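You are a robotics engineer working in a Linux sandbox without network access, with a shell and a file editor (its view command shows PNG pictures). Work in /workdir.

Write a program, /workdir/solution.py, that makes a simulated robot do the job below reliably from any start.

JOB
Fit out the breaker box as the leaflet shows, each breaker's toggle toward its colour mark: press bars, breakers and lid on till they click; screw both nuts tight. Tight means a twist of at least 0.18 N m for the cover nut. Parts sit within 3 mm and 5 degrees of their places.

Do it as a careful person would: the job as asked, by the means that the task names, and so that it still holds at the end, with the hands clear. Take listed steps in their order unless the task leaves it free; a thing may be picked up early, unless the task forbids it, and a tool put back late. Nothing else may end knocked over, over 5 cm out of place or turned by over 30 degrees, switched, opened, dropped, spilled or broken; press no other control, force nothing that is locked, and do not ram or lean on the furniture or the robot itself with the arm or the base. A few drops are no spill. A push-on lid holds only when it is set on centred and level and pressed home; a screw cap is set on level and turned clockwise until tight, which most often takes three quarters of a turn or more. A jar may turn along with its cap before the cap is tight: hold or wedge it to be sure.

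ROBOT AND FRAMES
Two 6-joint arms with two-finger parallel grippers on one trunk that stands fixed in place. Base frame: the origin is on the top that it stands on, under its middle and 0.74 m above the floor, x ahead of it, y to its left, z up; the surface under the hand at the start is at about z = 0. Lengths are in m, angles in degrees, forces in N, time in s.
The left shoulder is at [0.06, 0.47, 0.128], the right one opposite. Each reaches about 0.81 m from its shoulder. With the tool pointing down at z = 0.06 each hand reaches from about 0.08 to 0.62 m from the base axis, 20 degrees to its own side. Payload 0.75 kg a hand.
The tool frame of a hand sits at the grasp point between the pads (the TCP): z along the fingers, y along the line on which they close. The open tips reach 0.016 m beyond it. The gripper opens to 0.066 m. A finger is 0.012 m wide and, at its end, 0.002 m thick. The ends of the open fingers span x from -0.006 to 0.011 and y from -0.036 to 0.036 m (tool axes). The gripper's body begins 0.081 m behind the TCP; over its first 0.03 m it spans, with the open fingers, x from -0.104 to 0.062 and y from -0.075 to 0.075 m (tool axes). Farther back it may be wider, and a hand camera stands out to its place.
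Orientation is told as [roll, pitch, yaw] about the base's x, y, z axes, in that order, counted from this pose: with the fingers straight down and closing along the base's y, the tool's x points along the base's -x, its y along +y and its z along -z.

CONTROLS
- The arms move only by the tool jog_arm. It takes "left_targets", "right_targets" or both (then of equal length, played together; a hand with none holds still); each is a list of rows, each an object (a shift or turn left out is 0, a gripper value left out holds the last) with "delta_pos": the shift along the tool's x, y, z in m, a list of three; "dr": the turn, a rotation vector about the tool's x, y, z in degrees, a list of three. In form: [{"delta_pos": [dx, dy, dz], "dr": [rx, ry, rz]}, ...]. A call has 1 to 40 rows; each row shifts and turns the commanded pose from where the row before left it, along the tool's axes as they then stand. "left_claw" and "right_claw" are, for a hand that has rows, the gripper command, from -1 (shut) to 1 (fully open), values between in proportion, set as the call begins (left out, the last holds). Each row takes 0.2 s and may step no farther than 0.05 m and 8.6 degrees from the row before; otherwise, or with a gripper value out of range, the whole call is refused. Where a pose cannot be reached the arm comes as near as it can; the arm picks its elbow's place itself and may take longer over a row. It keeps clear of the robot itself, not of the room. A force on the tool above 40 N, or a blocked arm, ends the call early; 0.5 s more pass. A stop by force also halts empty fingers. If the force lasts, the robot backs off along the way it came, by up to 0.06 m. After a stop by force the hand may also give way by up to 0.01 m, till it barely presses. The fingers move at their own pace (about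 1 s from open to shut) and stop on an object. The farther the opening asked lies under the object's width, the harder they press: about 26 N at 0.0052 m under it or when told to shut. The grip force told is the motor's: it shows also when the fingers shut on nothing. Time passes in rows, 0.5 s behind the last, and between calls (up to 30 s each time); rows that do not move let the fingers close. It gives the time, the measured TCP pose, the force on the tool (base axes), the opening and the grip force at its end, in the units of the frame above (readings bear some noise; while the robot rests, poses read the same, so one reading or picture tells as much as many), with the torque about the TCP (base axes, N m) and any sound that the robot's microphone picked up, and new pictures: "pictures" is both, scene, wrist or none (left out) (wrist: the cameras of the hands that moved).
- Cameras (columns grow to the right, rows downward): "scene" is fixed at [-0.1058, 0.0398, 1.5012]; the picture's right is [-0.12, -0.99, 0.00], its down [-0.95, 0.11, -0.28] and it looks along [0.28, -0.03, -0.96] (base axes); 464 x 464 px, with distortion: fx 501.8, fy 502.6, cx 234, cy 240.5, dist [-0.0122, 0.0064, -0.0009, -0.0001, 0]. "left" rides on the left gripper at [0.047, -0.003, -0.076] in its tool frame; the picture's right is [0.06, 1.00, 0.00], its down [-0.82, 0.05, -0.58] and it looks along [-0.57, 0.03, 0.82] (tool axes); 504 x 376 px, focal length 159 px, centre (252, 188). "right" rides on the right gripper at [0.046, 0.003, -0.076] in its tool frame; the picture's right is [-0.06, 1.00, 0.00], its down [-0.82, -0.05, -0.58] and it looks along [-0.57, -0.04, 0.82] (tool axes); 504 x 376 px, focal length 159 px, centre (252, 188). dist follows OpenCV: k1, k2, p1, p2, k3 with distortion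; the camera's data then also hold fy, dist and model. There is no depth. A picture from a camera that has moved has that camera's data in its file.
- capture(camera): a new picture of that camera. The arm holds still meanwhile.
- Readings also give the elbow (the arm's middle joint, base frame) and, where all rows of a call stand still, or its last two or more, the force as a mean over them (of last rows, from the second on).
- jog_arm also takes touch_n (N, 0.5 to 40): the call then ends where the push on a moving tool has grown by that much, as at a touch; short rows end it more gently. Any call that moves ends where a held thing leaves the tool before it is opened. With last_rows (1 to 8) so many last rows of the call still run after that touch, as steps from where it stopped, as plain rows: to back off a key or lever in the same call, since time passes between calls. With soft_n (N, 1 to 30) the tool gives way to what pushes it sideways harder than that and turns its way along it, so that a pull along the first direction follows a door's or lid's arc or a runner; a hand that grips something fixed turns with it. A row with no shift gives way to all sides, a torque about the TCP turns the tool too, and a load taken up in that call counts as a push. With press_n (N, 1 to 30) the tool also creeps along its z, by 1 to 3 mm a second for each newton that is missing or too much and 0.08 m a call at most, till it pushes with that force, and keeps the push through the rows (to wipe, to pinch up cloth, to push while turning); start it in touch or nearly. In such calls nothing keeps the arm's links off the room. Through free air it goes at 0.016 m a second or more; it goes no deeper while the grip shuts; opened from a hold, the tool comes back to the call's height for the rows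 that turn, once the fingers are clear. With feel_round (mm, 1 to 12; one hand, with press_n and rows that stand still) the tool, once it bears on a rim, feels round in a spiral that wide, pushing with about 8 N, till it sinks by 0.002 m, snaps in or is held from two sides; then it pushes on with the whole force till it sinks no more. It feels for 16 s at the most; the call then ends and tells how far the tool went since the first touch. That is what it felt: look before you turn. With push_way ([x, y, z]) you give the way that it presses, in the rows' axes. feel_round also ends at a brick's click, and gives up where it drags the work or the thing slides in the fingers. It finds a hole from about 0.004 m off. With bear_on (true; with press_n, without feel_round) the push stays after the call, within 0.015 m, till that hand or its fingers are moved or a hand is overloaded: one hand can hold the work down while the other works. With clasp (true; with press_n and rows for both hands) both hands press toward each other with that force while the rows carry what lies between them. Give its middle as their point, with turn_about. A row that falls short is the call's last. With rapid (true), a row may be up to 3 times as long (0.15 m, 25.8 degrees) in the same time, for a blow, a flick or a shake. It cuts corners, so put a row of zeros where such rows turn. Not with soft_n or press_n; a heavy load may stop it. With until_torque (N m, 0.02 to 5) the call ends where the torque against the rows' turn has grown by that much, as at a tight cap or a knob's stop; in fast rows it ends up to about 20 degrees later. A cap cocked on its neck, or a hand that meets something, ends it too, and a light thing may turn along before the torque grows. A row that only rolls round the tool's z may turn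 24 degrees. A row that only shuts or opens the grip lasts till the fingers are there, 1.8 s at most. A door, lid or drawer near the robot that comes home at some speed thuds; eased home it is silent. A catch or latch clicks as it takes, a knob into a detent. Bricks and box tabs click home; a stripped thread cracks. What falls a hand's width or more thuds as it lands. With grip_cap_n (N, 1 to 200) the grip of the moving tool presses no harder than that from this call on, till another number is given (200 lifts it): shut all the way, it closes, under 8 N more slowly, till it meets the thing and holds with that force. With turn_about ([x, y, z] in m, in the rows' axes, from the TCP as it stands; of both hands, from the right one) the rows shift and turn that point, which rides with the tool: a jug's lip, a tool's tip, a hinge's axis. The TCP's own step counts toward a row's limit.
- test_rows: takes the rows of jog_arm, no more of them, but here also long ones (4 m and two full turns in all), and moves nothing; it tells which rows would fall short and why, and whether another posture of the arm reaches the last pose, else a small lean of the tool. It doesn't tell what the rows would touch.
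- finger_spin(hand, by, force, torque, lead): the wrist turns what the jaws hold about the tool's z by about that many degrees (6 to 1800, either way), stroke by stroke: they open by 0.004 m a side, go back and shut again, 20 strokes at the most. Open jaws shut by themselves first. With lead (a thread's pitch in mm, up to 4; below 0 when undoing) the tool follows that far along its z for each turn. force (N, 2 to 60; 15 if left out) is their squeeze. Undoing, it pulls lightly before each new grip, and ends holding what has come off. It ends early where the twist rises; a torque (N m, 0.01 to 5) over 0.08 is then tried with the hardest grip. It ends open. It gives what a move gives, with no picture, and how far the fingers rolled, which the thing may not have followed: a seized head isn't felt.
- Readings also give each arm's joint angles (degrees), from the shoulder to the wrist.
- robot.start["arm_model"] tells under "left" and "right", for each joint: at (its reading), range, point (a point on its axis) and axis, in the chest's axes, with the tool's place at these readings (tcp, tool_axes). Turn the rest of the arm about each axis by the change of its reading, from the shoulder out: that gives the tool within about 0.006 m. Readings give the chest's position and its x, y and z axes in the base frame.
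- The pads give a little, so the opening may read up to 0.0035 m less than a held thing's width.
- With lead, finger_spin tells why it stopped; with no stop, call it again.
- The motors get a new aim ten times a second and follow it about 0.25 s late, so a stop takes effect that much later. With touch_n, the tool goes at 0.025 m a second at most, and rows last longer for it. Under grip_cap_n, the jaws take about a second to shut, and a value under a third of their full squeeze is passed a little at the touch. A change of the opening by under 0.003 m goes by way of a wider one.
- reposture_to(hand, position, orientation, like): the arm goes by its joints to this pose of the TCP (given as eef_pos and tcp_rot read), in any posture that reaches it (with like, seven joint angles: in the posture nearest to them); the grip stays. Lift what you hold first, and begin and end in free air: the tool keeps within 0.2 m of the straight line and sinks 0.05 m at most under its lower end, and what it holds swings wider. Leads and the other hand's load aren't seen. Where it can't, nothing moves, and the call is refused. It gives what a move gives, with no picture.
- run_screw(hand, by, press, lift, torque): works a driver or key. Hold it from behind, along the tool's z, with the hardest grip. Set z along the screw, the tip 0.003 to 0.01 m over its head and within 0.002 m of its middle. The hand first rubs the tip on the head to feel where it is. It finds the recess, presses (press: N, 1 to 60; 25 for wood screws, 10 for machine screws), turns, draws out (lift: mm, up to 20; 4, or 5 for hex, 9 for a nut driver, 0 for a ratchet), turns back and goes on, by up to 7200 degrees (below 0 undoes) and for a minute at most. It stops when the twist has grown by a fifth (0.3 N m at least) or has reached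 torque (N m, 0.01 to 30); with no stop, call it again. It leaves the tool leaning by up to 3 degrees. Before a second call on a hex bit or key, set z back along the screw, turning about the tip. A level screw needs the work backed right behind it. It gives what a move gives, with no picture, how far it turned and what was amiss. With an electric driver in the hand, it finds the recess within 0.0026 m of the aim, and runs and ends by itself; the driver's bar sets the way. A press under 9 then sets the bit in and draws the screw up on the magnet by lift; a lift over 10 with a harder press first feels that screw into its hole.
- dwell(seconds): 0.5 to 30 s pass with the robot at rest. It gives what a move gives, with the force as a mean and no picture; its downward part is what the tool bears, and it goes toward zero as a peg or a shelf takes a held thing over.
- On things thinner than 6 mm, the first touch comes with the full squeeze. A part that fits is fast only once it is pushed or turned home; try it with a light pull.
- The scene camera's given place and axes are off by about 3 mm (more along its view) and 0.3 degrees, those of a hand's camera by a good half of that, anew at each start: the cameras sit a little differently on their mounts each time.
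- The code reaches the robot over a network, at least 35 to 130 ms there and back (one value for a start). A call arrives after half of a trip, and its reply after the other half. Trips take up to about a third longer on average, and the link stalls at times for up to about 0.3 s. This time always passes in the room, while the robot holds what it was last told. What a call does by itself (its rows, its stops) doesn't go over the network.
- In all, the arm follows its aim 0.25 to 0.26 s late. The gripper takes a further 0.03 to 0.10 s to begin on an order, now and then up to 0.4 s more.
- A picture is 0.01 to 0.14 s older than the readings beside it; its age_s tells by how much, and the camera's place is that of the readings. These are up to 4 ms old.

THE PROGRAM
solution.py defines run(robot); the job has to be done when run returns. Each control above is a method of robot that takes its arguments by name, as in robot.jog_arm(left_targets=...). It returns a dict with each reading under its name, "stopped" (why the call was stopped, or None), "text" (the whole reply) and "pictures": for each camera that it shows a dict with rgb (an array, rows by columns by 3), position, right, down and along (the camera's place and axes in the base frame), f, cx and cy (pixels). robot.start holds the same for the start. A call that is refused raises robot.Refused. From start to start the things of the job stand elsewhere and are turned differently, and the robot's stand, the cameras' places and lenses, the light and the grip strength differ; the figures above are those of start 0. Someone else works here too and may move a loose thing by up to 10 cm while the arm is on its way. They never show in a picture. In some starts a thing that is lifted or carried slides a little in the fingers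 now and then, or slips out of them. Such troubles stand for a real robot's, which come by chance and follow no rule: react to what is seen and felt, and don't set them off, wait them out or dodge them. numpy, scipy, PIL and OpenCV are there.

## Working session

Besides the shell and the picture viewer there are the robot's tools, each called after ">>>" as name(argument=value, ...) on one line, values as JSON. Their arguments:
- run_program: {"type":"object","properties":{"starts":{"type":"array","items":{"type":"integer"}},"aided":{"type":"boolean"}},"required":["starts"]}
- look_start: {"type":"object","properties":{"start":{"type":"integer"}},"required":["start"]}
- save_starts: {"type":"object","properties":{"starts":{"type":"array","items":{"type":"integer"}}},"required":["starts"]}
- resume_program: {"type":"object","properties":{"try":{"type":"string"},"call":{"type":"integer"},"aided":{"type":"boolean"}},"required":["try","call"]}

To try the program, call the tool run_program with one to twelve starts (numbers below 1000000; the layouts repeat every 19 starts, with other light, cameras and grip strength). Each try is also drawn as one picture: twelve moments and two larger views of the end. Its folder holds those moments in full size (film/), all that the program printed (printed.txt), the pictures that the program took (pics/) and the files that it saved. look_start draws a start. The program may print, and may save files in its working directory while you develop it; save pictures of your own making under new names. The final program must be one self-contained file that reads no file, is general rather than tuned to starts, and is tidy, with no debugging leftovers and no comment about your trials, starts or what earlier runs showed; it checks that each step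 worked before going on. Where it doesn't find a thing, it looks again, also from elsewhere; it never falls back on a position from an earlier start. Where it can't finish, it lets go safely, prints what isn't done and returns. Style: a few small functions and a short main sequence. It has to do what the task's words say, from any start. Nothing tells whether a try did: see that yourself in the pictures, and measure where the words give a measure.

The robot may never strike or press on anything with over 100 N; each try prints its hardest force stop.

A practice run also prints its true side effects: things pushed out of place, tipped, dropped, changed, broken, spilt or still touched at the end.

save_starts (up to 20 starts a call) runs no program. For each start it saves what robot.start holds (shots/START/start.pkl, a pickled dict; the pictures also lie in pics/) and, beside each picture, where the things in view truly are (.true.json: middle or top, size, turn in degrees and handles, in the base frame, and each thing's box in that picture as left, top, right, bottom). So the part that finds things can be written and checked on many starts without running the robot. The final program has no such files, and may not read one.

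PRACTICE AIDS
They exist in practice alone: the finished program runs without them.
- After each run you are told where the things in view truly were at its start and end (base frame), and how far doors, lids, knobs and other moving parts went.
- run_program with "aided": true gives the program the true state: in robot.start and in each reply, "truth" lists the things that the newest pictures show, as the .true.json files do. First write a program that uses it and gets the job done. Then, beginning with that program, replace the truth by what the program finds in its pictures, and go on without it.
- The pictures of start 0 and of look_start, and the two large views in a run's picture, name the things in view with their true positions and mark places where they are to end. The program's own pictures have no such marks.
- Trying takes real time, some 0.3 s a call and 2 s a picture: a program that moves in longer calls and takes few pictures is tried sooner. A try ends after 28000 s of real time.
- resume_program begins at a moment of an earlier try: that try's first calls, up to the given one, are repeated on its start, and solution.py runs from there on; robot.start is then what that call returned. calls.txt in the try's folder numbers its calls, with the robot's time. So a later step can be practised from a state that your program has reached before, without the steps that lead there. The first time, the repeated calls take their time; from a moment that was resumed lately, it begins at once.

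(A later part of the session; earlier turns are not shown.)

```bash
cd /workdir && cat src/c2_search.py src/d_shapes.py src/f_plan.py
```

```text
# ---------------------------------------------------------------- searching the table for a shape

TABLE = np.array([[0.06, -0.76], [0.68, 0.76]])  # corners of the area that is searched


def clearness(view, points, hidden):
    """How well a picture shows these points: near, from above and not hidden."""
    uv, depth = view.project(points)
    way = view.pose[:3, 3] - points
    distance = np.linalg.norm(way, axis=-1)
    free = (1 - sample(hidden, uv)) * view.inside(uv, 2) * (depth > 0.02)
    return free * (way[..., 2] / distance) ** 6 * (view.focal[0] * MM / distance) ** 2


def silhouettes(view, bodies):
    """The pixels that the fingers or the bodies take up."""
    mask = np.zeros_like(view.hidden)
    for shape, T in bodies:
        for solid in shape.solids:
            uv, depth = view.project(place(T, np.linspace(solid.edges[:, 0], solid.edges[:, 1], 12).reshape(-1, 3)))
            if depth.max() > 0.02:
                cv2.fillConvexPoly(mask, cv2.convexHull(uv[depth > 0.005].clip(-9000, 9000).round().astype(np.int32)), 1)
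    return np.maximum(view.hidden, cv2.dilate(mask, np.ones((3, 3))))


def slopes(image):
    """An image's colour slopes along both axes, scaled to about one at every clear edge."""
    smooth = cv2.GaussianBlur(image[..., :3] @ CHANNELS, (0, 0), 0.8)
    both = np.dstack([cv2.Sobel(smooth, -1, 1, 0), cv2.Sobel(smooth, -1, 0, 1)]) / 8
    return both / np.sqrt(cv2.GaussianBlur((both ** 2).sum(2), (0, 0), 1) + 12)[..., None]


def rarity(view, mask):
    """How rare each pixel's colour is in the picture, from 0 to 1: small parts stand out by that."""
    logs = np.log(cv2.GaussianBlur(view.rgb, (0, 0), 1) + 15) @ CHANNELS * [3, 22, 22] + [-10, 20, 20]
    bins = logs.clip(0, 39).astype(int) @ [1600, 40, 1]
    counts = gaussian_filter(np.bincount(bins.ravel(), 1 - mask.ravel(), 40 ** 3).reshape(40, 40, 40), 0.8)
    return np.float32(1 / (1 + (counts.ravel()[bins] / 60) ** 2))


def layer(views, masks, cell, height):
    """The slopes and the rarity of what lies at this height, pieced together from the pictures; rows run along x."""
    grid = np.stack(np.meshgrid(*(np.arange(*ends, cell) for ends in TABLE.T), [height], indexing="ij"), -1)[:, :, 0]
    total, weights = 0, 3e-3
    for view, mask in zip(views, masks):
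        weight = cv2.erode(clearness(view, grid, mask), np.ones((3, 3))).astype(np.float32)[..., None]
        image = sample(np.dstack([cv2.GaussianBlur(view.rgb, (0, 0), 0.25 * cell / MM), rarity(view, mask)]), view.project(grid)[0])
        total, weights = total + weight * np.dstack([slopes(image), image[..., 3]]), weights + weight
    return total / weights


def portrait(shape, rest, half, cell):
    """The shape's colours and footprint from straight above, and the height of the top at or beside each cell."""
    size, eye = 2 * int(half / cell) + 1, 5.0
    view = View(dict(right=(0, 1, 0), down=(1, 0, 0), along=-UP, position=eye * UP, f=3 * eye / cell,
                     cx=1.5 * size, cy=1.5 * size, rgb=np.zeros((1, 1, 3))))
    colours, depth, owner = cast(view, [(shape, rest)], np.dstack(np.meshgrid(*[np.arange(3.0 * size)] * 2)))
    colours[owner < 0] = np.mean([MAT, MAT, MAT, WOOD], 0)
    heights = cv2.dilate(np.where(owner < 0, 0, eye - depth), np.ones((11, 11)))[1::3, 1::3]
    image = np.dstack([colours, owner == 0])
    return cv2.resize(image, (size, size), interpolation=cv2.INTER_AREA), np.round(heights / 0.012) * 0.012


def likely_poses(views, masks, shape, rest, yaws, count):
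    """Where, outside the masks, the shape best matches the pictures, lying as rest says."""
    radius = np.linalg.norm(place(rest, shape.edges)[..., :2], axis=-1).max()
    cell = np.clip(radius / 16, 2 * MM, 3 * MM) if radius < 0.1 else 5 * MM
    colours, heights = portrait(shape, rest, radius + 4 * cell, cell)
    edges = np.linalg.norm(slopes(colours), axis=2)
    layers = {h: layer(views, masks, cell, h) for h in np.unique(heights) if edges[heights == h].sum() > 0.2 * edges.sum()}
    best, best_yaw, middle = -1, 0, [len(colours) // 2] * 2
    for yaw in np.arange(0, yaws, 130 * cell / radius):
        turning = cv2.getRotationMatrix2D(middle, yaw, 1)
        turned = cv2.warpAffine(colours, turning, heights.shape, borderMode=cv2.BORDER_REPLICATE)
        level = cv2.warpAffine(heights, turning, heights.shape, flags=cv2.INTER_NEAREST)
        outline, footprint = slopes(turned), turned[..., 3] * (radius < 0.04) / turned[..., 3].sum()
        pattern = np.dstack([outline / (outline ** 2)[np.isin(level, list(layers))].sum(), 0.5 * footprint])
        match = sum(cv2.matchTemplate(image[..., k], pattern[..., k] * (level == h)[..., None], cv2.TM_CCORR)
                    for h, image in layers.items() for k in (slice(3), slice(3, 7)))
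        best, best_yaw = np.maximum(best, match), np.where(match > best, yaw, best_yaw)
    peaks = np.argwhere((best == cv2.dilate(best, np.ones((9, 9)))) & (best > 0.15))
    peaks = peaks[np.argsort(-best[tuple(peaks.T)])[:count]]
    return [shift(*TABLE[0] + cell * (peak + middle)) @ turn(z=best_yaw[tuple(peak)]) @ rest for peak in peaks]


def hue_error(view, shape, T, others):
    """How far the picture's hues on the body are from the body's own."""
    uv = view.project(place(T, shape.edges.reshape(-1, 3)))[0].clip(0, view.size - 1)
    uv = np.dstack(np.meshgrid(*np.linspace(uv.min(0), uv.max(0), 50).T))
    colours, _, owner = cast(view, [(shape, T)] + others, uv)
    own = (owner == 0) & (sample(view.hidden, uv) == 0)
    return np.linalg.norm(unit(sample(view.rgb, uv)[own] + 20) - unit(colours[own] + 20), axis=1).mean() if own.any() else 1.0


# ---------------------------------------------------------------- the things, in mm (x ahead, y left, as fitted)

PITCH, RAIL_SEAT, COVER_SEAT, STUD_Y = 18.2, 7.4, 13.5, 125.0
MARKS = (BLUE, RED, YELLOW, YELLOW, BLUE, RED, YELLOW)  # from the main block on
SCREW_PITCH = 10.4  # along a terminal bar
BOARD_TOP = 9 * MM


def box_shape():
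    inner = (130, 128, 125)
    solids = [block(84, 144, (0, 4), GREY), *fence(0, 0, 85, 145, 3, (0, 13.5), WHITE, inner),
              block(17.7, 91, (4, 12), STEEL)]
    for slot, colour in enumerate((LABEL, LABEL) + MARKS):
        solids.append(block((-26, -50), around((4 - slot) * PITCH, 8), (4, 4.1), colour))
    for s in (-1, 1):
        solids += [rod(0, s * STUD_Y, 7, (4, 67.6), GREY), rod(0, s * STUD_Y, 2.5, (67.6, 86), GREY),
                   block(20, (s * 82.4, s * 90), (4, 29.2), DARK), *fence(-68, s * 50, 9, 31, 2.8, (4, 9), WHITE, inner),
                   block(around(-68, 6.2), around(s * 50, 28.2), (4, 4.1), DARK)]
    return Shape(*solids)


def breaker_shape(colour, poles=(0,)):
    wide = 8.75 + max(poles)
    solids = [block(45, wide, (4.7, 43.7), WHITE), block(22.4, wide, (43.7, 65.5), colour),
              block((17.9, 45), wide, (0, 4.7), WHITE), block((-17.9, -45), wide, (0, 4.7), WHITE),
              block((-16, -1), wide - 2, (65.5, 65.6), BLACK), block((-14.6, -8.3), wide - 3.35, (65.5, 73.3), BLACK)]
    if len(poles) == 1:
        solids.append(block((8.5, 17.8), 7.8, (65.5, 65.6), LABEL))
    for y in poles:
        solids.append(block(around(40, 1.45), around(y, 4.7), (43.7, 43.8), BLACK))
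        for x in (-34, 30):
            solids += [rod(x, y, 4, (43.7, 43.8), DARK), rod(x, y, 3, (43.7, 43.9), GREY)]
    return Shape(*solids)


def bar_shape(colour, sides):
    screws = [rod(0, k * SCREW_PITCH, 2.5, (22.5, 23.4), GREY) for k in range(-2, 3)]
    screws += [block(0.35, around(k * SCREW_PITCH, 2.5), (23.4, 23.5), BLACK) for k in range(-2, 3)]
    return Shape(block(5.8, 27.8, (0, 15.5), colour, sides), block(4.1, 26, (15.5, 22.5), BRASS, (140, 100, 35)), *screws)


def cover_shape():
    solids = [*fence(0, 0, 26.2, 86, 3.2, (54.6, 72.6), WHITE), *fence(0, 0, 85, 145, 3, (0, 54.6), WHITE)]
    for s in (-1, 1):
        solids += [block((s * 26.2, s * 85), 145, (54.6, 57.6), WHITE), block(26.2, (s * 86, s * 145), (54.6, 57.6), WHITE),
                   rod(0, s * STUD_Y, 3.3, (57.6, 57.7), DARK)]
        solids += [block(around(s * (51.1 + 6 * k), 1), 60, (57.6, 57.7), DARK) for k in range(4)]
    return Shape(*solids)


def lid_shape():
    frame = fence(0, 0, 29.3, 89, 2.9, (0, 7.2), (90, 90, 92))
    for wall in frame:
        wall.colours[2:] = BLACK
    return Shape(*frame, block(5.8, 19.8, (9, 22.6), (105, 105, 107), BLACK))


def comb_shape():
    return Shape(block(3, 81, (10.1, 25), ORANGE))


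def nut_shape():
    brass = (200, 150, 55)
    return Shape(rod(0, 0, 12.3, (3.2, 19), (55, 55, 55)), rod(0, 0, 5.3, (19, 19.1), brass), rod(0, 0, 3.1, (19, 19.2), BLACK),
                 rod(0, 0, 9, (0.1, 3.2), brass), rod(0, 0, 2.8, (0, 0.1), BLACK))


BOX = box_shape()
BOARD = Shape(block((-120, 240), 450, (-9, 0), MAT))
BRACKETS = Shape(*(block((i * x, i * 91.5), (j * y, j * 151.5), (0, 13), WOOD)
                   for i in (-1, 1) for j in (-1, 1) for x, y in ((85.5, 119.5), (59.5, 145.5))))
TABLE_TOP = Shape(block(900, 900, (-50, 0), WOOD))
HOLDER = Shape(block(8.8, 75.3, (0, 10.8), (125, 95, 65)))
LEAFLET = Shape(block((0, 300), 210, (-2, 0), LABEL, frame=turn(y=-60)),
                Solid([(0, 0), (280, 0), (150, 257)], -209, 209, GREY, frame=turn(x=90)))
WALLS = Shape(block((465, 600), 800, (0, 900), GREY), *(block((-500, 600), (s * 668, s * 800), (0, 900), GREY) for s in (-1, 1)))
STAND = Shape(rod(0, 0, 45, (0, 40), GREY), rod(0, 0, 22, (0, 600), DARK))
ARM_BASE = Shape(rod(0, 0, 108, (0, 15), BLACK), rod(0, 0, 62, (0, 165), BLACK))


# ---------------------------------------------------------------- room for the hand

def cloud(x, y, z, spacing):
    """Points on the faces of a cuboid given by ranges in mm."""
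    axes = [np.linspace(a, b, int(np.ceil((b - a) / spacing)) + 1) for a, b in (x, y, z)]
    grid = np.stack(np.meshgrid(*axes), -1).reshape(-1, 3)
    return MM * grid[((grid == grid.min(0)) | (grid == grid.max(0))).any(1)]


FINGER_POINTS = np.concatenate([cloud((-1 - 20 * k, 10 + 13 * k), (5 * k, 2.5 + 20 * k), (16 - 66 * k,) * 2, 6 + 10 * k)
                                for k in (0, 0.06, 0.12, 0.2, 0.3, 0.42, 0.55, 0.7, 0.85, 1, 1.2)])
HAND_POINTS = np.concatenate([cloud((-22, 26), (-75, 75), (-100, -81), 15), cloud((-104, -30), (-24, 24), (-135, -98), 15),
                              cloud((36, 62), (-12, 12), (-90, -70), 12), cloud((-25, 28), (-32, 32), (-230, -100), 25)])
BALL = np.r_[np.eye(3), -np.eye(3)]


def hand_points(*gaps):
    fingers = np.concatenate([FINGER_POINTS + [0, gap / 2, 0] for gap in gaps])
    return np.concatenate([fingers, fingers * [1, -1, 1], HAND_POINTS])


def elbow_points(arm, T):
    """Points round the elbow and the bend of the upper arm, with the tool at T."""
    _, upper_arm, elbow, *_ = chain(arm.shoulder, arm.joints(T))
    return np.r_[elbow[:3, 3] + 0.05 * BALL, place(upper_arm, UPPER_ARM[1] * UP) + 0.038 * BALL]


def clearance(points, bodies, enough=0.02):
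    """How near the points come to one of the bodies."""
    least, middle = enough, points.mean(0)
    radius = np.linalg.norm(points - middle, axis=1).max() + enough
    for shape, T in bodies:
        back = inv(T)
        centre = place(back, middle)
        if np.linalg.norm(centre - np.clip(centre, shape.low, shape.high)) < radius:
            local = place(back, points)
            local = local[np.all((local > shape.low - enough) & (local < shape.high + enough), 1)]
            if len(local):
                least = min(least, np.maximum.reduceat(local @ shape.normals.T - shape.offsets, shape.firsts, 1).min())
    return least


def awkwardness(arm, T):
    """0 for a pose that is easy for the arm, infinite for one out of reach."""
    stretch = arm.stretch(T)
    if stretch > 0.595 or T[2, 2] > -0.55:
        return np.inf
    q = arm.joints(T)
    if (q < JOINT_RANGE[0] + 0.1).any() or (q > JOINT_RANGE[1] - 0.1).any() or q[4] < 0.3 or abs(q[3]) > 1.6:
        return np.inf
    return (max(0.0, stretch - 0.55) / 0.03) ** 2 + (max(0.0, abs(q[5]) - 2.4) / 0.4) ** 2


def stance_cost(arm, T, points, bodies, rise):
    """The cost of standing at T among the bodies, and of rising from there."""
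    cost = awkwardness(arm, T)
    if cost < np.inf:
        cost += 0.3 * awkwardness(arm, raised(T, rise))
    if cost < np.inf:
        room = clearance(np.r_[place(T, points), elbow_points(arm, raised(T, 0.08))], bodies)
        cost += np.inf if room < 0.5 * MM else (4 * MM / room) ** 2 + (np.degrees(np.arccos(-0.999999 * T[2, 2])) / 35) ** 2
    return cost


# ---------------------------------------------------------------- kinds of parts, and the leaflet's steps

PAD = MM * np.array([4.5, 0.0, 11.0])  # between the pads, just behind the fingertips, in the tool's frame
TIP = MM * np.array([4.5, 0.0, 16.0])  # the end of the shut fingers


class Grip:
    """The tool's pose in a part's frame; sizes in mm, low being the height of the lowest fingertip."""

    def __init__(self, low, yaw, lean, aside, width, spare, cost, frame):
        height = low + 5 * np.cos(np.radians(lean)) + 5.5 * abs(np.sin(np.radians(lean)))
        self.tool = frame @ turn(z=yaw) @ shift(aside * MM, 0, height * MM) @ turn(y=lean) @ DOWN @ shift(*-PAD)
        self.width, self.opening = width * MM, min(FULL_GAP, (width + 2 * spare) * MM)
        self.cost = cost + 0.1 * abs(aside)
        self.taking, self.leaving = hand_points(self.opening, self.width), hand_points(self.width + 5 * MM, self.width)


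LEANS = (*range(-50, 51, 5), -105, -90, -75, -60, 60, 75, 90, 105)


def grips(low, width, spare, yaws=(90,), asides=(0,), cost=0.0, leans=LEANS, frame=HERE):
    return [Grip(low, *way, width, spare, cost, frame) for way in itertools.product(yaws, leans, asides)]


class Kind:
    """turns are the yaws that leave a part the same; fallen tips it on its side; button is where it is pressed (mm)."""

    def __init__(self, name, shape, holds, turns=(0, 180), fallen=None, button=None):
        self.name, self.shape, self.turns, self.fallen, self.button = name, shape, turns, fallen, button
        self.points = cloud(*np.c_[shape.low, shape.high] / MM, 15)
        self.grips = [g for g in holds if clearance(place(g.tool, hand_points(g.opening)), [(shape, np.eye(4))]) > 3 * MM]


BAR_GRIPS = grips(12.5, 12, 6) + grips(12.5, 12, 2.7, cost=3.0) + grips(4, 56, 5, (0,), (-3, 0, 3), 2.0)
BREAKER_GRIPS = grips(48, 45, 8, (90, -90), (-2, 0, 2)) + [
    grip for x, side in itertools.product((-36, 36), (-90, 90))  # by one end, for a breaker that lies hemmed in
    for grip in grips(-2, 44, 7, (0, 180), cost=4.0, leans=(-20, 0, 20), frame=shift(x * MM, 0, 22 * MM) @ turn(x=side))]
BARS = [Kind(name + " bar", bar_shape(*colours), BAR_GRIPS, fallen=turn(y=90), button=(0, 0, 23.4))
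        for name, *colours in (("earth", (30, 80, 28), (80, 135, 70)), ("neutral", (32, 52, 105), (65, 100, 165)))]
BREAKERS = {colour: Kind(name + " breaker", breaker_shape(colour), BREAKER_GRIPS, (0,), turn(x=90), (6, 0, 65.5))
            for name, colour in (("yellow", YELLOW), ("red", RED), ("blue", BLUE))}
MAIN = Kind("main block", breaker_shape(WHITE, (-9.1, 9.1)), BREAKER_GRIPS, (0,), turn(x=90), (6, 0, 65.5))
COMB = Kind("comb", comb_shape(), grips(13, 6, 6))
COVER = Kind("cover", cover_shape(), grips(61, 52.4, 7))
NUT = Kind("nut", nut_shape(), grips(4, 25, 8) + grips(7.5, 25, 8, leans=(-140, -130, 130, 140)), range(0, 360, 30), turn(x=90))
LID = Kind("lid", lid_shape(), grips(10.5, 12, 6), button=(0, 0, 22.6))
KINDS = [COVER, COMB, *BREAKERS.values(), MAIN, LID, *BARS, NUT]  # the plainest first
LOOK_ALIKES = [BARS, list(BREAKERS.values())]
NUT_RUN = 6.5 * MM  # from where a nut comes to rest on its stud down to the cover


class Step:
    """A part's seat in the box and the height over it at which the part first meets the box, in mm.

    To spare its neighbour, a part on the rail comes down in a lane beside its seat and is set on a little aside."""

    def __init__(self, kind, seat, rim, lane=0.0, aside=0.0):
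        self.kind, self.seat = kind, shift(*MM * np.array(seat))
        self.rim, self.lane, self.aside = rim * MM, lane * MM, aside * MM


STEPS = [Step(BARS[0], (-68, 50, 4), 5), Step(BARS[1], (-68, -50, 4), 5),
         Step(MAIN, (0, 3.5 * PITCH, RAIL_SEAT), 4.6, -3, -1.4),
         *(Step(BREAKERS[mark], (0, (2 - k) * PITCH, RAIL_SEAT), 4.6, -3, -1.4) for k, mark in enumerate(MARKS[:-1])),
         Step(BREAKERS[MARKS[-1]], (0, -4 * PITCH, RAIL_SEAT), 21.8, -3),
         Step(COMB, (40, 0, RAIL_SEAT + 33.6), 10),
         Step(COVER, (0, 0, COVER_SEAT), 18.4),
         *(Step(NUT, (0, y, COVER_SEAT + 57.6 + NUT_RUN / MM), 8.4) for y in (STUD_Y, -STUD_Y)),
         Step(LID, (0, 0, COVER_SEAT + 65.4), 7.2)]


class Thing:
    """A part that has been found; home is where it was last taken from, step where it has been put in."""

    def __init__(self, kind, T):
        self.kind, self.pose, self.home, self.step, self.clicked = kind, T, T, None, False

    def overlaps(self, kind, T):
        """Whether a part of that kind at T would be in the same room as this one."""
        middle = (kind.shape.low + kind.shape.high) / 2
        core = place(inv(self.pose) @ T, middle + np.concatenate([share * (kind.points - middle) for share in (0.2, 0.6)]))
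        return np.all((core > self.kind.shape.low) & (core < self.kind.shape.high), 1).mean() > 0.15
```

```bash
cd /workdir && cat src/e_arm.py; cat hooks.py; cat dev.py; cat t73.py; cat lg.py; cat ov.sh
```

```text
# ---------------------------------------------------------------- an arm that learns its own errors

# What is learnt: joint offsets, joint slack, sag of shoulder and elbow, camera mount, place of the base.
OFFSETS, SLACK, SAG, MOUNT, BASE = slice(0, 6), slice(6, 12), slice(12, 14), slice(14, 20), slice(20, 23)
DOUBT = np.r_[np.radians([2, 1.5, 2, 3, 3, 3, .05, .06, .12, .1, .12, .15, .5, .5]),
              [1.3 * MM] * 3, np.radians([.25] * 3), 7 * MM, 7 * MM, 1 * MM]
SLIDING = np.r_[np.radians(0.03), np.zeros(19), MM, MM, 0.3 * MM]  # how the errors change as the box slides by 1 mm
FINGER = MM * np.array([(11, 0, 14), (0.5, 0, 14), (11, 2.5, 14), (0.5, 2.5, 14), (-21, 7, -62), (-21, 24, -62),
                        (20, 5, -42), (20, 22, -42)])
KNUCKLE = MM * np.array([(x, y, z) for x, z in ((21, -42), (28, -47), (29, -62), (20, -80), (-16, -80), (-16, -62))
                         for y in (7, 25)])
FULL_GAP = 0.066
GIVE = np.radians([0.1, 0.2, 0.1, 0.6, 0.6, 0.6])  # how far each joint yields to 1 N m


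class Mishap(Exception):
    """Something did not go as it should."""


class Arm:
    """Poses are true tool poses in the frame in which the box is known."""

    def __init__(self, robot, name, sounds):
        start = robot.start
        self.robot, self.name, self.sounds = robot, name, sounds
        self.load, self.hold, self.width = None, None, 0.0  # the thing held, its pose in the tool's frame, its width
        self.shoulder = np.add(start["arm_model"][name]["point"][1], start["chest position"])
        self.side = np.sign(self.shoulder[1])
        self.errors, self.doubt = np.zeros(len(DOUBT)), np.diag(DOUBT ** 2)
        self.play = np.zeros(6)  # how far each joint's command lies beyond its reading in free air
        self.strain = np.zeros(6)  # and how much farther while the tool pushes
        self.mount = shift(46.5 * MM, -2.9 * MM * self.side, -75.4 * MM) @ turn(-35.1, 0, 90 - 3.45 * self.side)
        self.read(start)

    def read(self, reply):
        self.reply, self.gap = reply, reply[self.name + "_finger_gap"]
        self.sounds.append(reply.get("heard") or "")
        read = shift(*reply[self.name + "_eef_pos"]) @ turn(*reply[self.name + "_tcp_rot"]) @ DOWN
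        self.q = joints_for(self.shoulder, read)

    # -- calibration

    @staticmethod
    def joint_errors(q, errors):
        levers = np.array([0.6 * np.sin(q[1] + 0.2) + 0.4 * np.cos(q[1] + q[2]), np.cos(q[1] + q[2])]) - 0.8
        return errors[OFFSETS] + errors[SLACK] + np.r_[0, errors[SAG] * levers, 0, 0, 0]

    def tool(self, errors=None):
        errors = self.errors if errors is None else errors
        return chain(self.shoulder + errors[BASE], self.q + self.joint_errors(self.q, errors))[-1]

    def camera(self, errors=None):
        errors = self.errors if errors is None else errors
        return self.tool(errors) @ nudged(self.mount, errors[MOUNT])

    def joints(self, T):
        """The readings at which the tool truly is at T."""
        q = joints_for(self.shoulder + self.errors[BASE], T)
        return q - self.joint_errors(q - self.errors[OFFSETS], self.errors)

    def look(self):
        reply = self.robot.capture(camera=self.name)
        self.sounds.append(reply.get("heard") or "")
        return self.aim(View(reply["pictures"][self.name]))

    def aim(self, view):
        """Give a picture the camera's pose and blank out the fingers."""
        view.pose, view.hidden = self.camera(), np.zeros_like(view.hidden)
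        for side, piece in itertools.product((-1, 1), (FINGER, KNUCKLE)):
            uv, _ = view.project(place(self.tool(), (piece + [0, self.gap / 2, 0]) * [1, side, 1]))
            cv2.fillConvexPoly(view.hidden, cv2.convexHull(uv.clip(-3000, 3000).round().astype(np.int32)), 1)
        view.hidden = cv2.dilate(view.hidden, np.ones((7, 7)))
        return view

    def sight_rates(self, origin):
        """How a fixed frame seems to move, in this camera's picture, for each error of the arm."""
        camera = self.camera()
        return np.array([step_between(origin, camera @ inv(self.camera(self.errors + d)) @ origin)
                         for d in np.eye(len(DOUBT)) * 1e-5]).T / 1e-5

    def learn(self, rates, step, cov):
        """Kalman update from the posterior (step, cov) of a fit whose prior came from these rates."""
        prior = rates @ self.doubt @ rates.T
        gain = self.doubt @ rates.T @ np.linalg.inv(prior)
        self.errors = self.errors + gain @ step
        self.doubt = self.doubt - gain @ (prior - cov) @ gain.T

    def forget_slack(self, moved):
        kept = np.ones(len(DOUBT))
        kept[SLACK] = np.exp(-np.degrees(np.abs(moved).max()) / 25)
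        self.errors = self.errors * kept
        self.doubt = self.doubt * np.outer(kept, kept) + np.diag((1 - kept ** 2) * DOUBT ** 2)

    # -- motion

    def play_limits(self, q):
        """The play at which each joint starts to move backward, and forward, against its friction."""
        radius = np.hypot(*chain(np.zeros(3), q)[4][:2, 3])
        return (np.radians([-0.15, 0.35 - 4.9 * radius, -0.5, -0.15, -0.3, -0.2]),
                np.radians([0.15, 0.15, 0.5, 0.15, 0.25, 0.2]))

    def jog(self, commands, touching=False, gap=None, **options):
        """Send commanded poses as rows and keep track of the play; only a touching move may be stopped."""
        before, rows = self.q, [inv(A) @ B for A, B in zip([self.command()] + commands, commands)]
        if gap is not None:
            options[self.name + "_claw"] = float(np.clip(2 * gap / FULL_GAP - 1, -1, 1))
        options[self.name + "_targets"] = [
            {"delta_pos": D[:3, 3].round(7).tolist(),
             "dr": Rotation.from_matrix(D[:3, :3]).as_rotvec(degrees=True).round(5).tolist()} for D in rows]
        self.read(self.robot.jog_arm(**options))
        stopped, beyond = self.reply["stopped"], joints_for(self.shoulder, commands[-1]) - self.q
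        self.play = np.clip(beyond, *self.play_limits(self.q)) * (not stopped)
        self.strain = (beyond - self.play) * (touching and not stopped)
        self.forget_slack(self.q - before)
        if self.load and not self.holds():
            raise Mishap(f"the {self.load.kind.name} is no longer held as it was")
        if stopped and not touching:
            raise Mishap(stopped)
        return stopped

    def command(self):
        return chain(self.shoulder, self.q + self.play + self.strain)[-1]

    def commands_along(self, poses, pushes):
        """Commanded poses that take the tool through these poses while it pushes down with these forces."""
        q, play, commands = self.q, self.play, []
        for T, push in zip(poses, pushes):
            goal = self.joints(T)
            backward, forward = self.play_limits(goal)
            share = np.clip(np.abs(goal - q) / np.radians(0.1), 0, 1)
            q, play = goal, play + share * (np.where(goal > q, forward, backward) - play)
            commands.append(chain(self.shoulder, q + play - push * GIVE * jacobian(self.shoulder, q)[2])[-1])
        return commands

    def follow(self, poses, rest=0, pushes=0.0, **options):
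        commands = []
        for command in self.commands_along(poses, np.ones(len(poses)) * pushes):
            commands += line(commands[-1] if commands else self.command(), command, 0.048, 8.4)
        commands += commands[-1:] * rest
        while len(commands) > 40:
            self.jog(commands[:36], **options)
            commands = line(self.command(), commands[36], 0.048, 8.4) + commands[37:]
        return self.jog(commands, **options)

    def move(self, T, step=0.03, **options):
        return self.follow(line(self.tool(), T, step, 7), **options)

    def settle(self, T, within=0.5 * MM, tries=6, tilt=0.6):
        """Creep up on T until the readings say that the tool is there, or a little below."""
        tolerance = np.r_[within, within, 2 * MM, np.radians([tilt] * 3)]
        for _ in range(tries):
            short = T[2, 3] - self.tool()[2, 3]
            aim = raised(T, -short) if 0 < short < 4 * MM else T
            error = step_between(self.tool(), aim) / tolerance
            if np.abs(error).max() < 1:
                return True
            rates = jacobian(self.shoulder, self.q) / tolerance[:, None]
            steps = np.linalg.solve(rates.T @ rates + np.eye(6) / np.radians(0.3) ** 2, rates.T @ error)
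            self.follow([nudged(self.tool(), rates @ steps * tolerance)] if np.abs(error).max() < 3 else [aim])
        return False

    def relax(self):
        """Stop pushing, without leaving the place."""
        self.jog(line(self.command(), chain(self.shoulder, self.q + self.play / 2)[-1], 0.02, 4))

    def nod(self, height, push=0.0):
        """Push down at a height, or without a push rise to it, by the shoulder alone: that drags nothing sideways."""
        lever, q = jacobian(self.shoulder, self.q)[2, 1], self.q + self.play + self.strain
        q[1] = self.q[1] + (height - self.tool()[2, 3]) / lever + self.play_limits(self.q)[push > 0][1] - push * GIVE[1] * lever
        commands = line(self.command(), chain(self.shoulder, q)[-1], 0.003 if push else 0.008, 3)
        self.jog(commands + commands[-1:], touching=push > 0)

    def roll(self, angle, step, **options):
        """Turn the wrist alone; positive is clockwise from above."""
        turns = np.linspace(0, angle, int(abs(angle) / step) + 2)[1:]
        return self.jog([self.command() @ turn(z=a) for a in turns], **options)

    def grip(self, gap):
        self.jog([self.command()] * 3, touching=True, gap=gap)

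    def holds(self):
        return min(-5 * MM, -0.15 * self.width) < self.gap + MM - self.width < 3.5 * MM and self.gap > 2 * MM

    def carrying(self, T):
        """The tool's pose at which the thing held is at T."""
        return T @ inv(self.hold)

    def crossing(self, A, B):
        """A way from A to B round the shoulder, on which the wrist rolls the way that its range allows."""
        ends = []
        for P in (A, B):
            (x, y, z), q = P[:3, 3] - self.shoulder, np.degrees(self.joints(P))
            lean = unit(np.cross(-UP, P[:3, 2])) * np.arccos(np.clip(-P[2, 2], -1, 1))
            yaw = heading(nudged(P, np.r_[0, 0, 0, -lean]) @ inv(DOWN))
            ends.append(np.r_[np.hypot(x, y), np.arctan2(y, x), z, lean, yaw + 360 * np.round((q[0] - q[5] - yaw) / 360)])
        change = ends[1] - ends[0]
        length = np.linalg.norm(change[:3] * [1, (ends[0][0] + ends[1][0]) / 2, 1])
        count = int(max(length / 0.03, np.hypot(np.degrees(np.linalg.norm(change[3:6])), change[6]) / 7)) + 1
        return [nudged(turn(z=yaw) @ DOWN, np.r_[self.shoulder + [r * np.cos(a), r * np.sin(a), z], lean])
                for r, a, z, *lean, yaw in np.linspace(*ends, count + 1)]

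    def stretch(self, T):
        return np.linalg.norm(T[:3, 3] - HAND * T[:3, 2] - self.shoulder)

    def within_reach(self, T, limit=0.59):
        """T, leant away from the shoulder as far as it takes to reach it."""
        axis = unit(np.cross(T[:3, 2], T[:3, 3] - self.shoulder))
        for _ in range(45):
            if self.stretch(T) <= limit:
                break
            T = nudged(T, np.r_[0, 0, 0, np.radians(1) * axis])
        return T


def line(A, B, step, angle):
    """Poses from A (left out) to B, no farther apart than step and angle."""
    distance, turned = apart(A, B)
    count = int(max(distance / step, turned / angle)) + 1
    return [nudged(A, step_between(A, B) * (k + 1) / count) for k in range(count)]
# ---- dev hooks
import pickle,time,traceback,os,sys
np.set_printoptions(suppress=True,linewidth=250,precision=2)
_L=open('log.txt','a',buffering=1);_S=dict(n=0,clock=0.,depth=0,truth=[],looks=[],bench=None,pic=0,t0=time.process_time())
def log(*a):
    _L.write('[%d %.0f] '%(_S['n'],_S['clock'])+' '*_S['depth']+' '.join(map(str,a))+'\n')
_print=print
def print(*a): log('PRINT',*a);_print('[%d]'%_S['n'],*a)
_NAMES={'earth terminal bar':BARS[0],'neutral terminal bar':BARS[1],'main breaker block':MAIN,'twenty amp breaker':BREAKERS[BLUE],'ten amp breaker':BREAKERS[RED],'sixteen amp breaker':BREAKERS[YELLOW],'busbar comb':COMB,'breaker box cover':COVER,'cover nut':NUT,'window lid':LID}
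def _f(s): return '%s %s'%((s[:3]*1e3).round(1),np.degrees(s[3:]).round(1))
def _p(T): return '%s yaw %.1f tilt %.1f'%((T[:3,3]*1e3).round(1),heading(T),np.degrees(np.arccos(np.clip(abs(T[2,2]),0,1))))
def _tr(th):
    c=place(th.pose,[0,0,th.kind.shape.high[2]/2]);L=[t for t in _S['truth'] if _NAMES.get(t['name']) is th.kind]
    if not L: return ''
    t=min(L,key=lambda t:np.linalg.norm(c-t['centre']));return '| true-est %s yaw %.0f tilt %.0f'%(((t['centre']-c)*1e3).round(1),(t['yaw']+90+180)%360-180,t['tilt'])
def _snap(b):
    sh={id(v):k for k,v in globals().items() if isinstance(v,Shape)}
    return dict(spilt=b.spilt,sounds=list(b.sounds),miscount=b.miscount,box=b.box,surveys=b.surveys,busy=b.busy and b.busy.name,fixed=[(sh[id(s)],T) for s,T in b.fixed],
      things=[{**t.__dict__,'kind':KINDS.index(t.kind),'step':t.step and STEPS.index(t.step)} for t in b.things],
      arms=[{**{k:v for k,v in a.__dict__.items() if k not in('robot','sounds','reply')},'load':a.load and b.things.index(a.load)} for a in b.arms],n=_S['n'],clock=_S['clock'])
def _restore(b,d):
    b.spilt=d.get("spilt",False)
    b.sounds[:]=d.get('sounds',['snap']*sum(t['step'] is not None and KINDS[t['kind']].button is not None for t in d['things']));b.miscount=d.get('miscount',0);b.box,b.surveys=d['box'],d['surveys'];b.fixed=[(globals()[k],T) for k,T in d['fixed']];b.things=[]
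    for t in d['things']:
        th=Thing(KINDS[t['kind']],t['pose']);th.__dict__.update({**t,'kind':th.kind,'step':None if t['step'] is None else STEPS[t['step']]});b.things.append(th)
    for a,s in zip(b.arms,d['arms']): a.__dict__.update({**s,'load':None if s['load'] is None else b.things[s['load']]})
    b.busy=next((a for a in b.arms if a.name==d['busy']),None)
class _Proxy:
    def __init__(s,r): s.r=r;s.start=r.start;s.Refused=r.Refused
    def __getattr__(s,name):
        def call(**k):
            if _S['clock']>_S.get('cap',2000): raise RuntimeError('dev cap')
            if _S['clock']-_S.get('tstep',0)>700: _S['tstep']=_S['clock'];raise TimeoutError('dev step cap')
            _S['n']+=1;r=getattr(s.r,name)(**k);_S['clock']=r.get('clock',_S['clock'])
            if r.get('truth'): _S['truth']=r['truth']
            if name=='capture': _S['pic']+=1
            else:
                h='left' if 'left_targets' in k or k.get('hand')=='left' else 'right'
                log('.',name[:3],h[0],len(k.get(h+'_targets',[])),{a:b for a,b in k.items() if 'targets' not in a} or '',(np.array(r[h+'_eef_pos'])*1e3).round(1),'F',np.array(r[h+'_ft_force']).round(0),'Tz',r[h+'_torque'][2],'gap %.1f'%(r[h+'_finger_gap']*1e3),*(['HEARD',r['heard']] if r.get('heard') else []),*(['STOPPED',r['stopped']] if r.get('stopped') else []))
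            return r
        return call
def _wrap(owner,name,pre=None,post=None):
    f=owner[name] if isinstance(owner,dict) else getattr(owner,name)
    def g(*a,**k):
        if pre is not False: log('>',name,pre(*a,**k) if pre else '')
        _S['depth']+=1;t=time.process_time()
        try: r=f(*a,**k)
        except Mishap as e: log('!!',name,e);raise
        finally: _S['depth']-=1
        if post: log('<',name,post(r,*a,**k),'cpu %.1f'%(time.process_time()-t))
        return r
    if isinstance(owner,dict): owner[name]=g
    else: setattr(owner,name,g)
_fi=Fit.__init__
def _fit(s,*a,**k): _fi(s,*a,**k);_S['fit']=s
Fit.__init__=_fit
_bi=Bench.__init__
def _binit(s,*a): _bi(s,*a);_S['bench']=s
Bench.__init__=_binit
_look=Arm.look
def _lk(s):
    v=_look(s);_S['looks'].append(dict(_snap(_S['bench']),pic=_S['pic'],arm=s.name,pose=v.pose,truth=_S['truth']));log('look pic',_S['pic'],s.name,_p(s.tool()));return v
Arm.look=_lk
_G=globals();_M=[]
_jog=Arm.jog
def _jg(s,commands,touching=False,**k):
    m=dict(n=_S['n']+1,arm=s.name,q0=s.q,play0=s.play,strain0=s.strain,cmd=np.array([joints_for(s.shoulder,c) for c in commands[-3:]]),rows=len(commands),touch=touching,load=s.load and s.load.kind.name,goal=_S.pop('goal',None),by=sys._getframe(2).f_code.co_name)
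    try: return _jog(s,commands,touching,**k)
    finally: m['q1']=s.q;m['stop']=s.reply['stopped'];_M.append(m)
Arm.jog=_jg
_ca=Arm.commands_along
def _cal(s,poses,pushes): _S['goal']=s.joints(poses[-1]);return _ca(s,poses,pushes)
Arm.commands_along=_cal
def _stock(r,b,*a): return 'missing %s\n'%[k.name for k in KINDS if b.missing(k)]+'\n'.join('      STOCK %s %s %s'%(t.kind.name,_p(t.pose),_tr(t)) for t in b.things if not t.step)
_idf=identify
def identify(v,m,kind,g,o):
    r=_idf(v,m,kind,g,o)
    if r[0]>.1: log('ident',kind.name,'%.2f'%r[0],_p(r[1]))
    return r
_wrap(Bench,'find_box',None,lambda r,b:_p(b.box))
_wrap(Bench,'calibrate',None,lambda r,b,a:'')
_sb=Bench.sight_box
def _sight(b,arm,view):
    T=arm.tool();r=_sb(b,arm,view);log('sight',r,'%.2f n%d'%(_S['fit'].score,_S['fit'].count),_f(step_between(T,arm.tool())));return r
Bench.sight_box=_sight
_wrap(Bench,'take_stock',lambda b,near=None:near,_stock)
_wrap(Bench,'search',False,lambda r,b,v:[k.name for k in KINDS if b.missing(k)])
_wrap(Arm,'settle',False,lambda r,a,T,*x,**k:'%s %s'%(r,_f(step_between(T,a.tool()))))
_wrap(_G,'plan',False,lambda m,*a:'%s %s cost %.1f lean %.0f w %.0f final %s from %s to %s'%(m.thing.kind.name,m.arm.name,m.cost,np.degrees(np.arccos(-m.grip.tool[2,2])),m.grip.width*1e3,m.final,_p(m.start),_p(m.end)))
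_rf=refit
def refit(b,v,th,prior):
    T=th.pose;r=_rf(b,v,th,prior);log('refit',th.kind.name,'%.2f (%.2f)'%(r,_S['fit'].score),_f(step_between(T,th.pose)),_tr(th));return r
_wrap(_G,'check_hold',False,lambda r,b,a,v,m:'m%.2f slid %.1f far %.2f %s'%(m,r*1e3,_S['fit'].score,(b.bodies(),_tr(a.load))[1]))
_wrap(_G,'pick_up',None,lambda r,*a:r)
_wrap(_G,'sink',False,lambda r,b,a,aim,*x:'h %.1f off %s'%(r*1e3,_f(step_between(aim,a.tool()@a.hold))))
_wrap(_G,'insert',None,lambda r,*a:r)
_wrap(_G,'look_at_seat',None,lambda T,b,a,th,*x,**k:'%.2f %s %s'%(_S['fit'].score,_f(step_between(th.pose,T)),_tr(th)))
_wrap(_G,'twist',False,lambda r,*a:r)
for _k in('set_down','let_go','take_aim','get_clear','screw_down'): _wrap(_G,_k)
_wrap(_G,'press',lambda b,t,p:'%s y%.0f push %d'%(t.kind.name,t.step.seat[1,3]*1e3,p))
_ins=insert
def insert(b,arm,step,goal):
    k=STEPS.index(step)
    if k in _S.get('drops',()):
        _S['drops'].remove(k);P=b.route(arm,arm.carrying(raised(shift(y=step.lane)@goal,step.kind.shape.high[2]+.012)));u=_S['rng'].random();n=int(u*len(P))
        if n: arm.follow(P[:n])
        log('DROP',step.kind.name,'at %.2f'%u,_p(arm.tool()@arm.hold));load,arm.load=arm.load,None
        arm.follow(P[n:n+2],gap=arm.width+.005,touching=True);arm.grip(0);arm.load=load
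        raise Mishap('test drop')
    return _ins(b,arm,step,goal)
_ds=do_step
def do_step(b,step):
    k=STEPS.index(step);_S['tstep']=_S['clock'];log('==== STEP',k,step.kind.name,'open',b.open_latches(),'cpu %.0f'%(time.process_time()-_S['t0']));pickle.dump(_snap(b),open('ck%d.pkl'%k,'wb'))
    try: _ds(b,step)
    except (Mishap,TimeoutError) as e:
        if 'drops' not in _S: raise
        print('SKIP',k,e)
        with contextlib.suppress(Mishap): get_clear(b)
_run=run
def run(robot):
    try:
        if os.path.exists('/workdir/resume.txt'):
            f,*rest=open('/workdir/resume.txt').read().split();d=pickle.load(open(f,'rb'));k=int(f.split('ck')[-1][:-4]);_S['n']=d['n']
            Bench.find_box=lambda b:_restore(b,d);Bench.calibrate=lambda b,a:None;ts=Bench.take_stock
            def once(b,*a): Bench.take_stock=ts
            Bench.take_stock=once;ds=_G['do_step'];last=int(rest[0]) if rest else 99
            _G['do_step']=lambda b,s:ds(b,s) if k<=STEPS.index(s)<=last else None
        if os.path.exists('/workdir/drops.txt'):
            seed,*odds=map(float,open('/workdir/drops.txt').read().split());_S['cap']=3500
            _S['rng']=np.random.default_rng(int(seed+np.sum(robot.start['pictures']['scene']['position'])*1e4)%100000);_S['drops']=[k for k,p in enumerate(odds) if _S['rng'].random()<p];log('DROPS',_S['drops'])
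        _run(_Proxy(robot));log('==== END cpu %.0f'%(time.process_time()-_S['t0']))
    except Exception:
        log('CRASH',traceback.format_exc());_print(traceback.format_exc()[-600:])
    finally: pickle.dump(_S['looks'],open('looks.pkl','wb'));pickle.dump(_M,open('moves.pkl','wb'))
import pickle,json,time,glob,sys,os
exec(open('/workdir/core.py').read())
from PIL import Image
np.set_printoptions(suppress=True,linewidth=200,precision=2)
NAMES={'earth terminal bar':BARS[0],'neutral terminal bar':BARS[1],'main breaker block':MAIN,'twenty amp breaker':BREAKERS[BLUE],'ten amp breaker':BREAKERS[RED],'sixteen amp breaker':BREAKERS[YELLOW],'busbar comb':COMB,'breaker box cover':COVER,'cover nut':NUT,'window lid':LID}
def fmt(s): return '%s %s'%((s[:3]*1e3).round(1),np.degrees(s[3:]).round(1))
def tpose(t):
    k=NAMES[t['name']];R=turn(z=t['yaw']+90)
    if t['tilt']>60: R=R@k.fallen@(turn(z=180) if k is MAIN else HERE)
    return shift(*t['centre'])@R@shift(z=-t['size'][2]/2)
def asview(d):
    v=View.__new__(View);v.__dict__.update(d);v.rgb=v.rgb.astype(np.float32);v.hidden=v.hidden.astype(np.float32);return v
def pack(v):
    d=dict(v.__dict__);d['rgb']=d['rgb'].astype(np.uint8);d['hidden']=d['hidden'].astype(np.uint8);return d
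_s=open('/workdir/dv.py').read();exec(_s[_s.index('def overlay'):_s.index('def relocate')])
class Fake:
    def __init__(s,n): s.start=pickle.load(open(f'/workdir/shots/{n}/start.pkl','rb'))
def fixed_for(b,box,leaf=0.):
    b.box=box;floor=raised(box,-BOARD_TOP)
    b.fixed=[(BOX,box),(BOARD,box),(HOLDER,box@shift(.195)),(LEAFLET,floor@shift(.263,leaf)),(BRACKETS,box),(WALLS,shift(*floor[:2,3])),(STAND,HERE),*((ARM_BASE,shift(*a.shoulder[:2])) for a in b.arms)]
def truth_of(n):
    T=[t for c in('scene','left','right') for t in json.load(open(f'/workdir/shots/{n}/pics/000_{c}.true.json'))['things']]
    for f in glob.glob(f'/workdir/runs/015_start{n}/survey.pkl'): T+=pickle.load(open(f,'rb'))['truth']
    out=[]
    for t in T:
        if not any(o['name']==t['name'] and np.linalg.norm(np.subtract(o['centre'],t['centre']))<.01 for o in out): out.append(t)
    return out
_h=open('/workdir/hooks.py').read();exec(_h[_h.index('def _restore'):_h.index('class _Proxy')])
def look_of(run,pic):
    """bench, arm, view as they were at that picture of a run folder"""
    run=run if '/' in run else 'runs/'+run
    d=next(l for l in pickle.load(open(run+'/looks.pkl','rb')) if l['pic']==pic)
    f=[f for f in sorted(glob.glob(run+'/pics/*.png'),key=lambda f:int(os.path.basename(f).split('_')[0])) if not os.path.basename(f).startswith('000')][pic-1]
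    b=Bench(Fake(0));_restore(b,d);a=next(a for a in b.arms if a.name==d['arm']);assert a.name in f,f
    j=json.load(open(f[:-4]+'.json'));j['rgb']=np.array(Image.open(f).convert('RGB'));b.truth=d['truth'];b.file=f
    return b,a,a.aim(View(j))
def state_of(run,k):
    b=Bench(Fake(0));_restore(b,pickle.load(open(f'runs/{run}/ck{k}.pkl','rb')));return b
from dev import *
ims=[]
for pic in (34,39):
    b,a,v=look_of('026_start55',pic);th=b.loose(BARS[0])[0];ims.append(overlay(v,[(th.kind.shape,th.pose)],b.bodies(th),2))
for pic in (115,116):
    b,a,v=look_of('026_start56',pic);b.sight_box(a,v);T=raised(b.box@STEPS[12].seat,-NUT_RUN);ims.append(overlay(v,[(NUT.shape,T)],[x for x in b.bodies() if x[0] is not NUT.shape],2))
    print([t for t in b.truth if t['name']=='cover nut'])
sheet(ims,W=2100)
import sys,re
run,a,b=sys.argv[1],int(sys.argv[2]),int(sys.argv[3]);keep=sys.argv[4] if len(sys.argv)>4 else '';drop=sys.argv[5] if len(sys.argv)>5 else '$^'
n=0
for l in open(f'runs/{run}/log.txt'):
    m=re.match(r'\[(\d+) ',l)
    if m: n=int(m.group(1))
    if a<=n<=b and re.search(keep,l) and not re.search(drop,l):
        l=re.sub(r' cpu 0\.\d','',l.rstrip());l=re.sub(r"'grip_cap_n'",'cap',l);l=re.sub(r"'(left|right)_claw': (-?\d\.\d\d?)\d*",r'claw \2',l);l=re.sub(r' +',' ',l).replace('[ ','[').replace(' ]',']').replace('. jog ','').replace('. ',' ').replace('.]',']')
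        print(l[:200])
python3 lg.py $1 ${2:-0} ${3:-9999} 'STEP|PRINT|HEARD|> press|plan|END' | sed -e 's/ F \[.*HEARD/ /' -e 's/ from .*//' -e 's/==== //' -e 's/\] \(l\|r\) [0-9]* .*\]  /] /' | cut -c1-75 | paste -sd'|' | sed 's/|\(\[[0-9 ]*\] STEP\)/\n\1/g'
```

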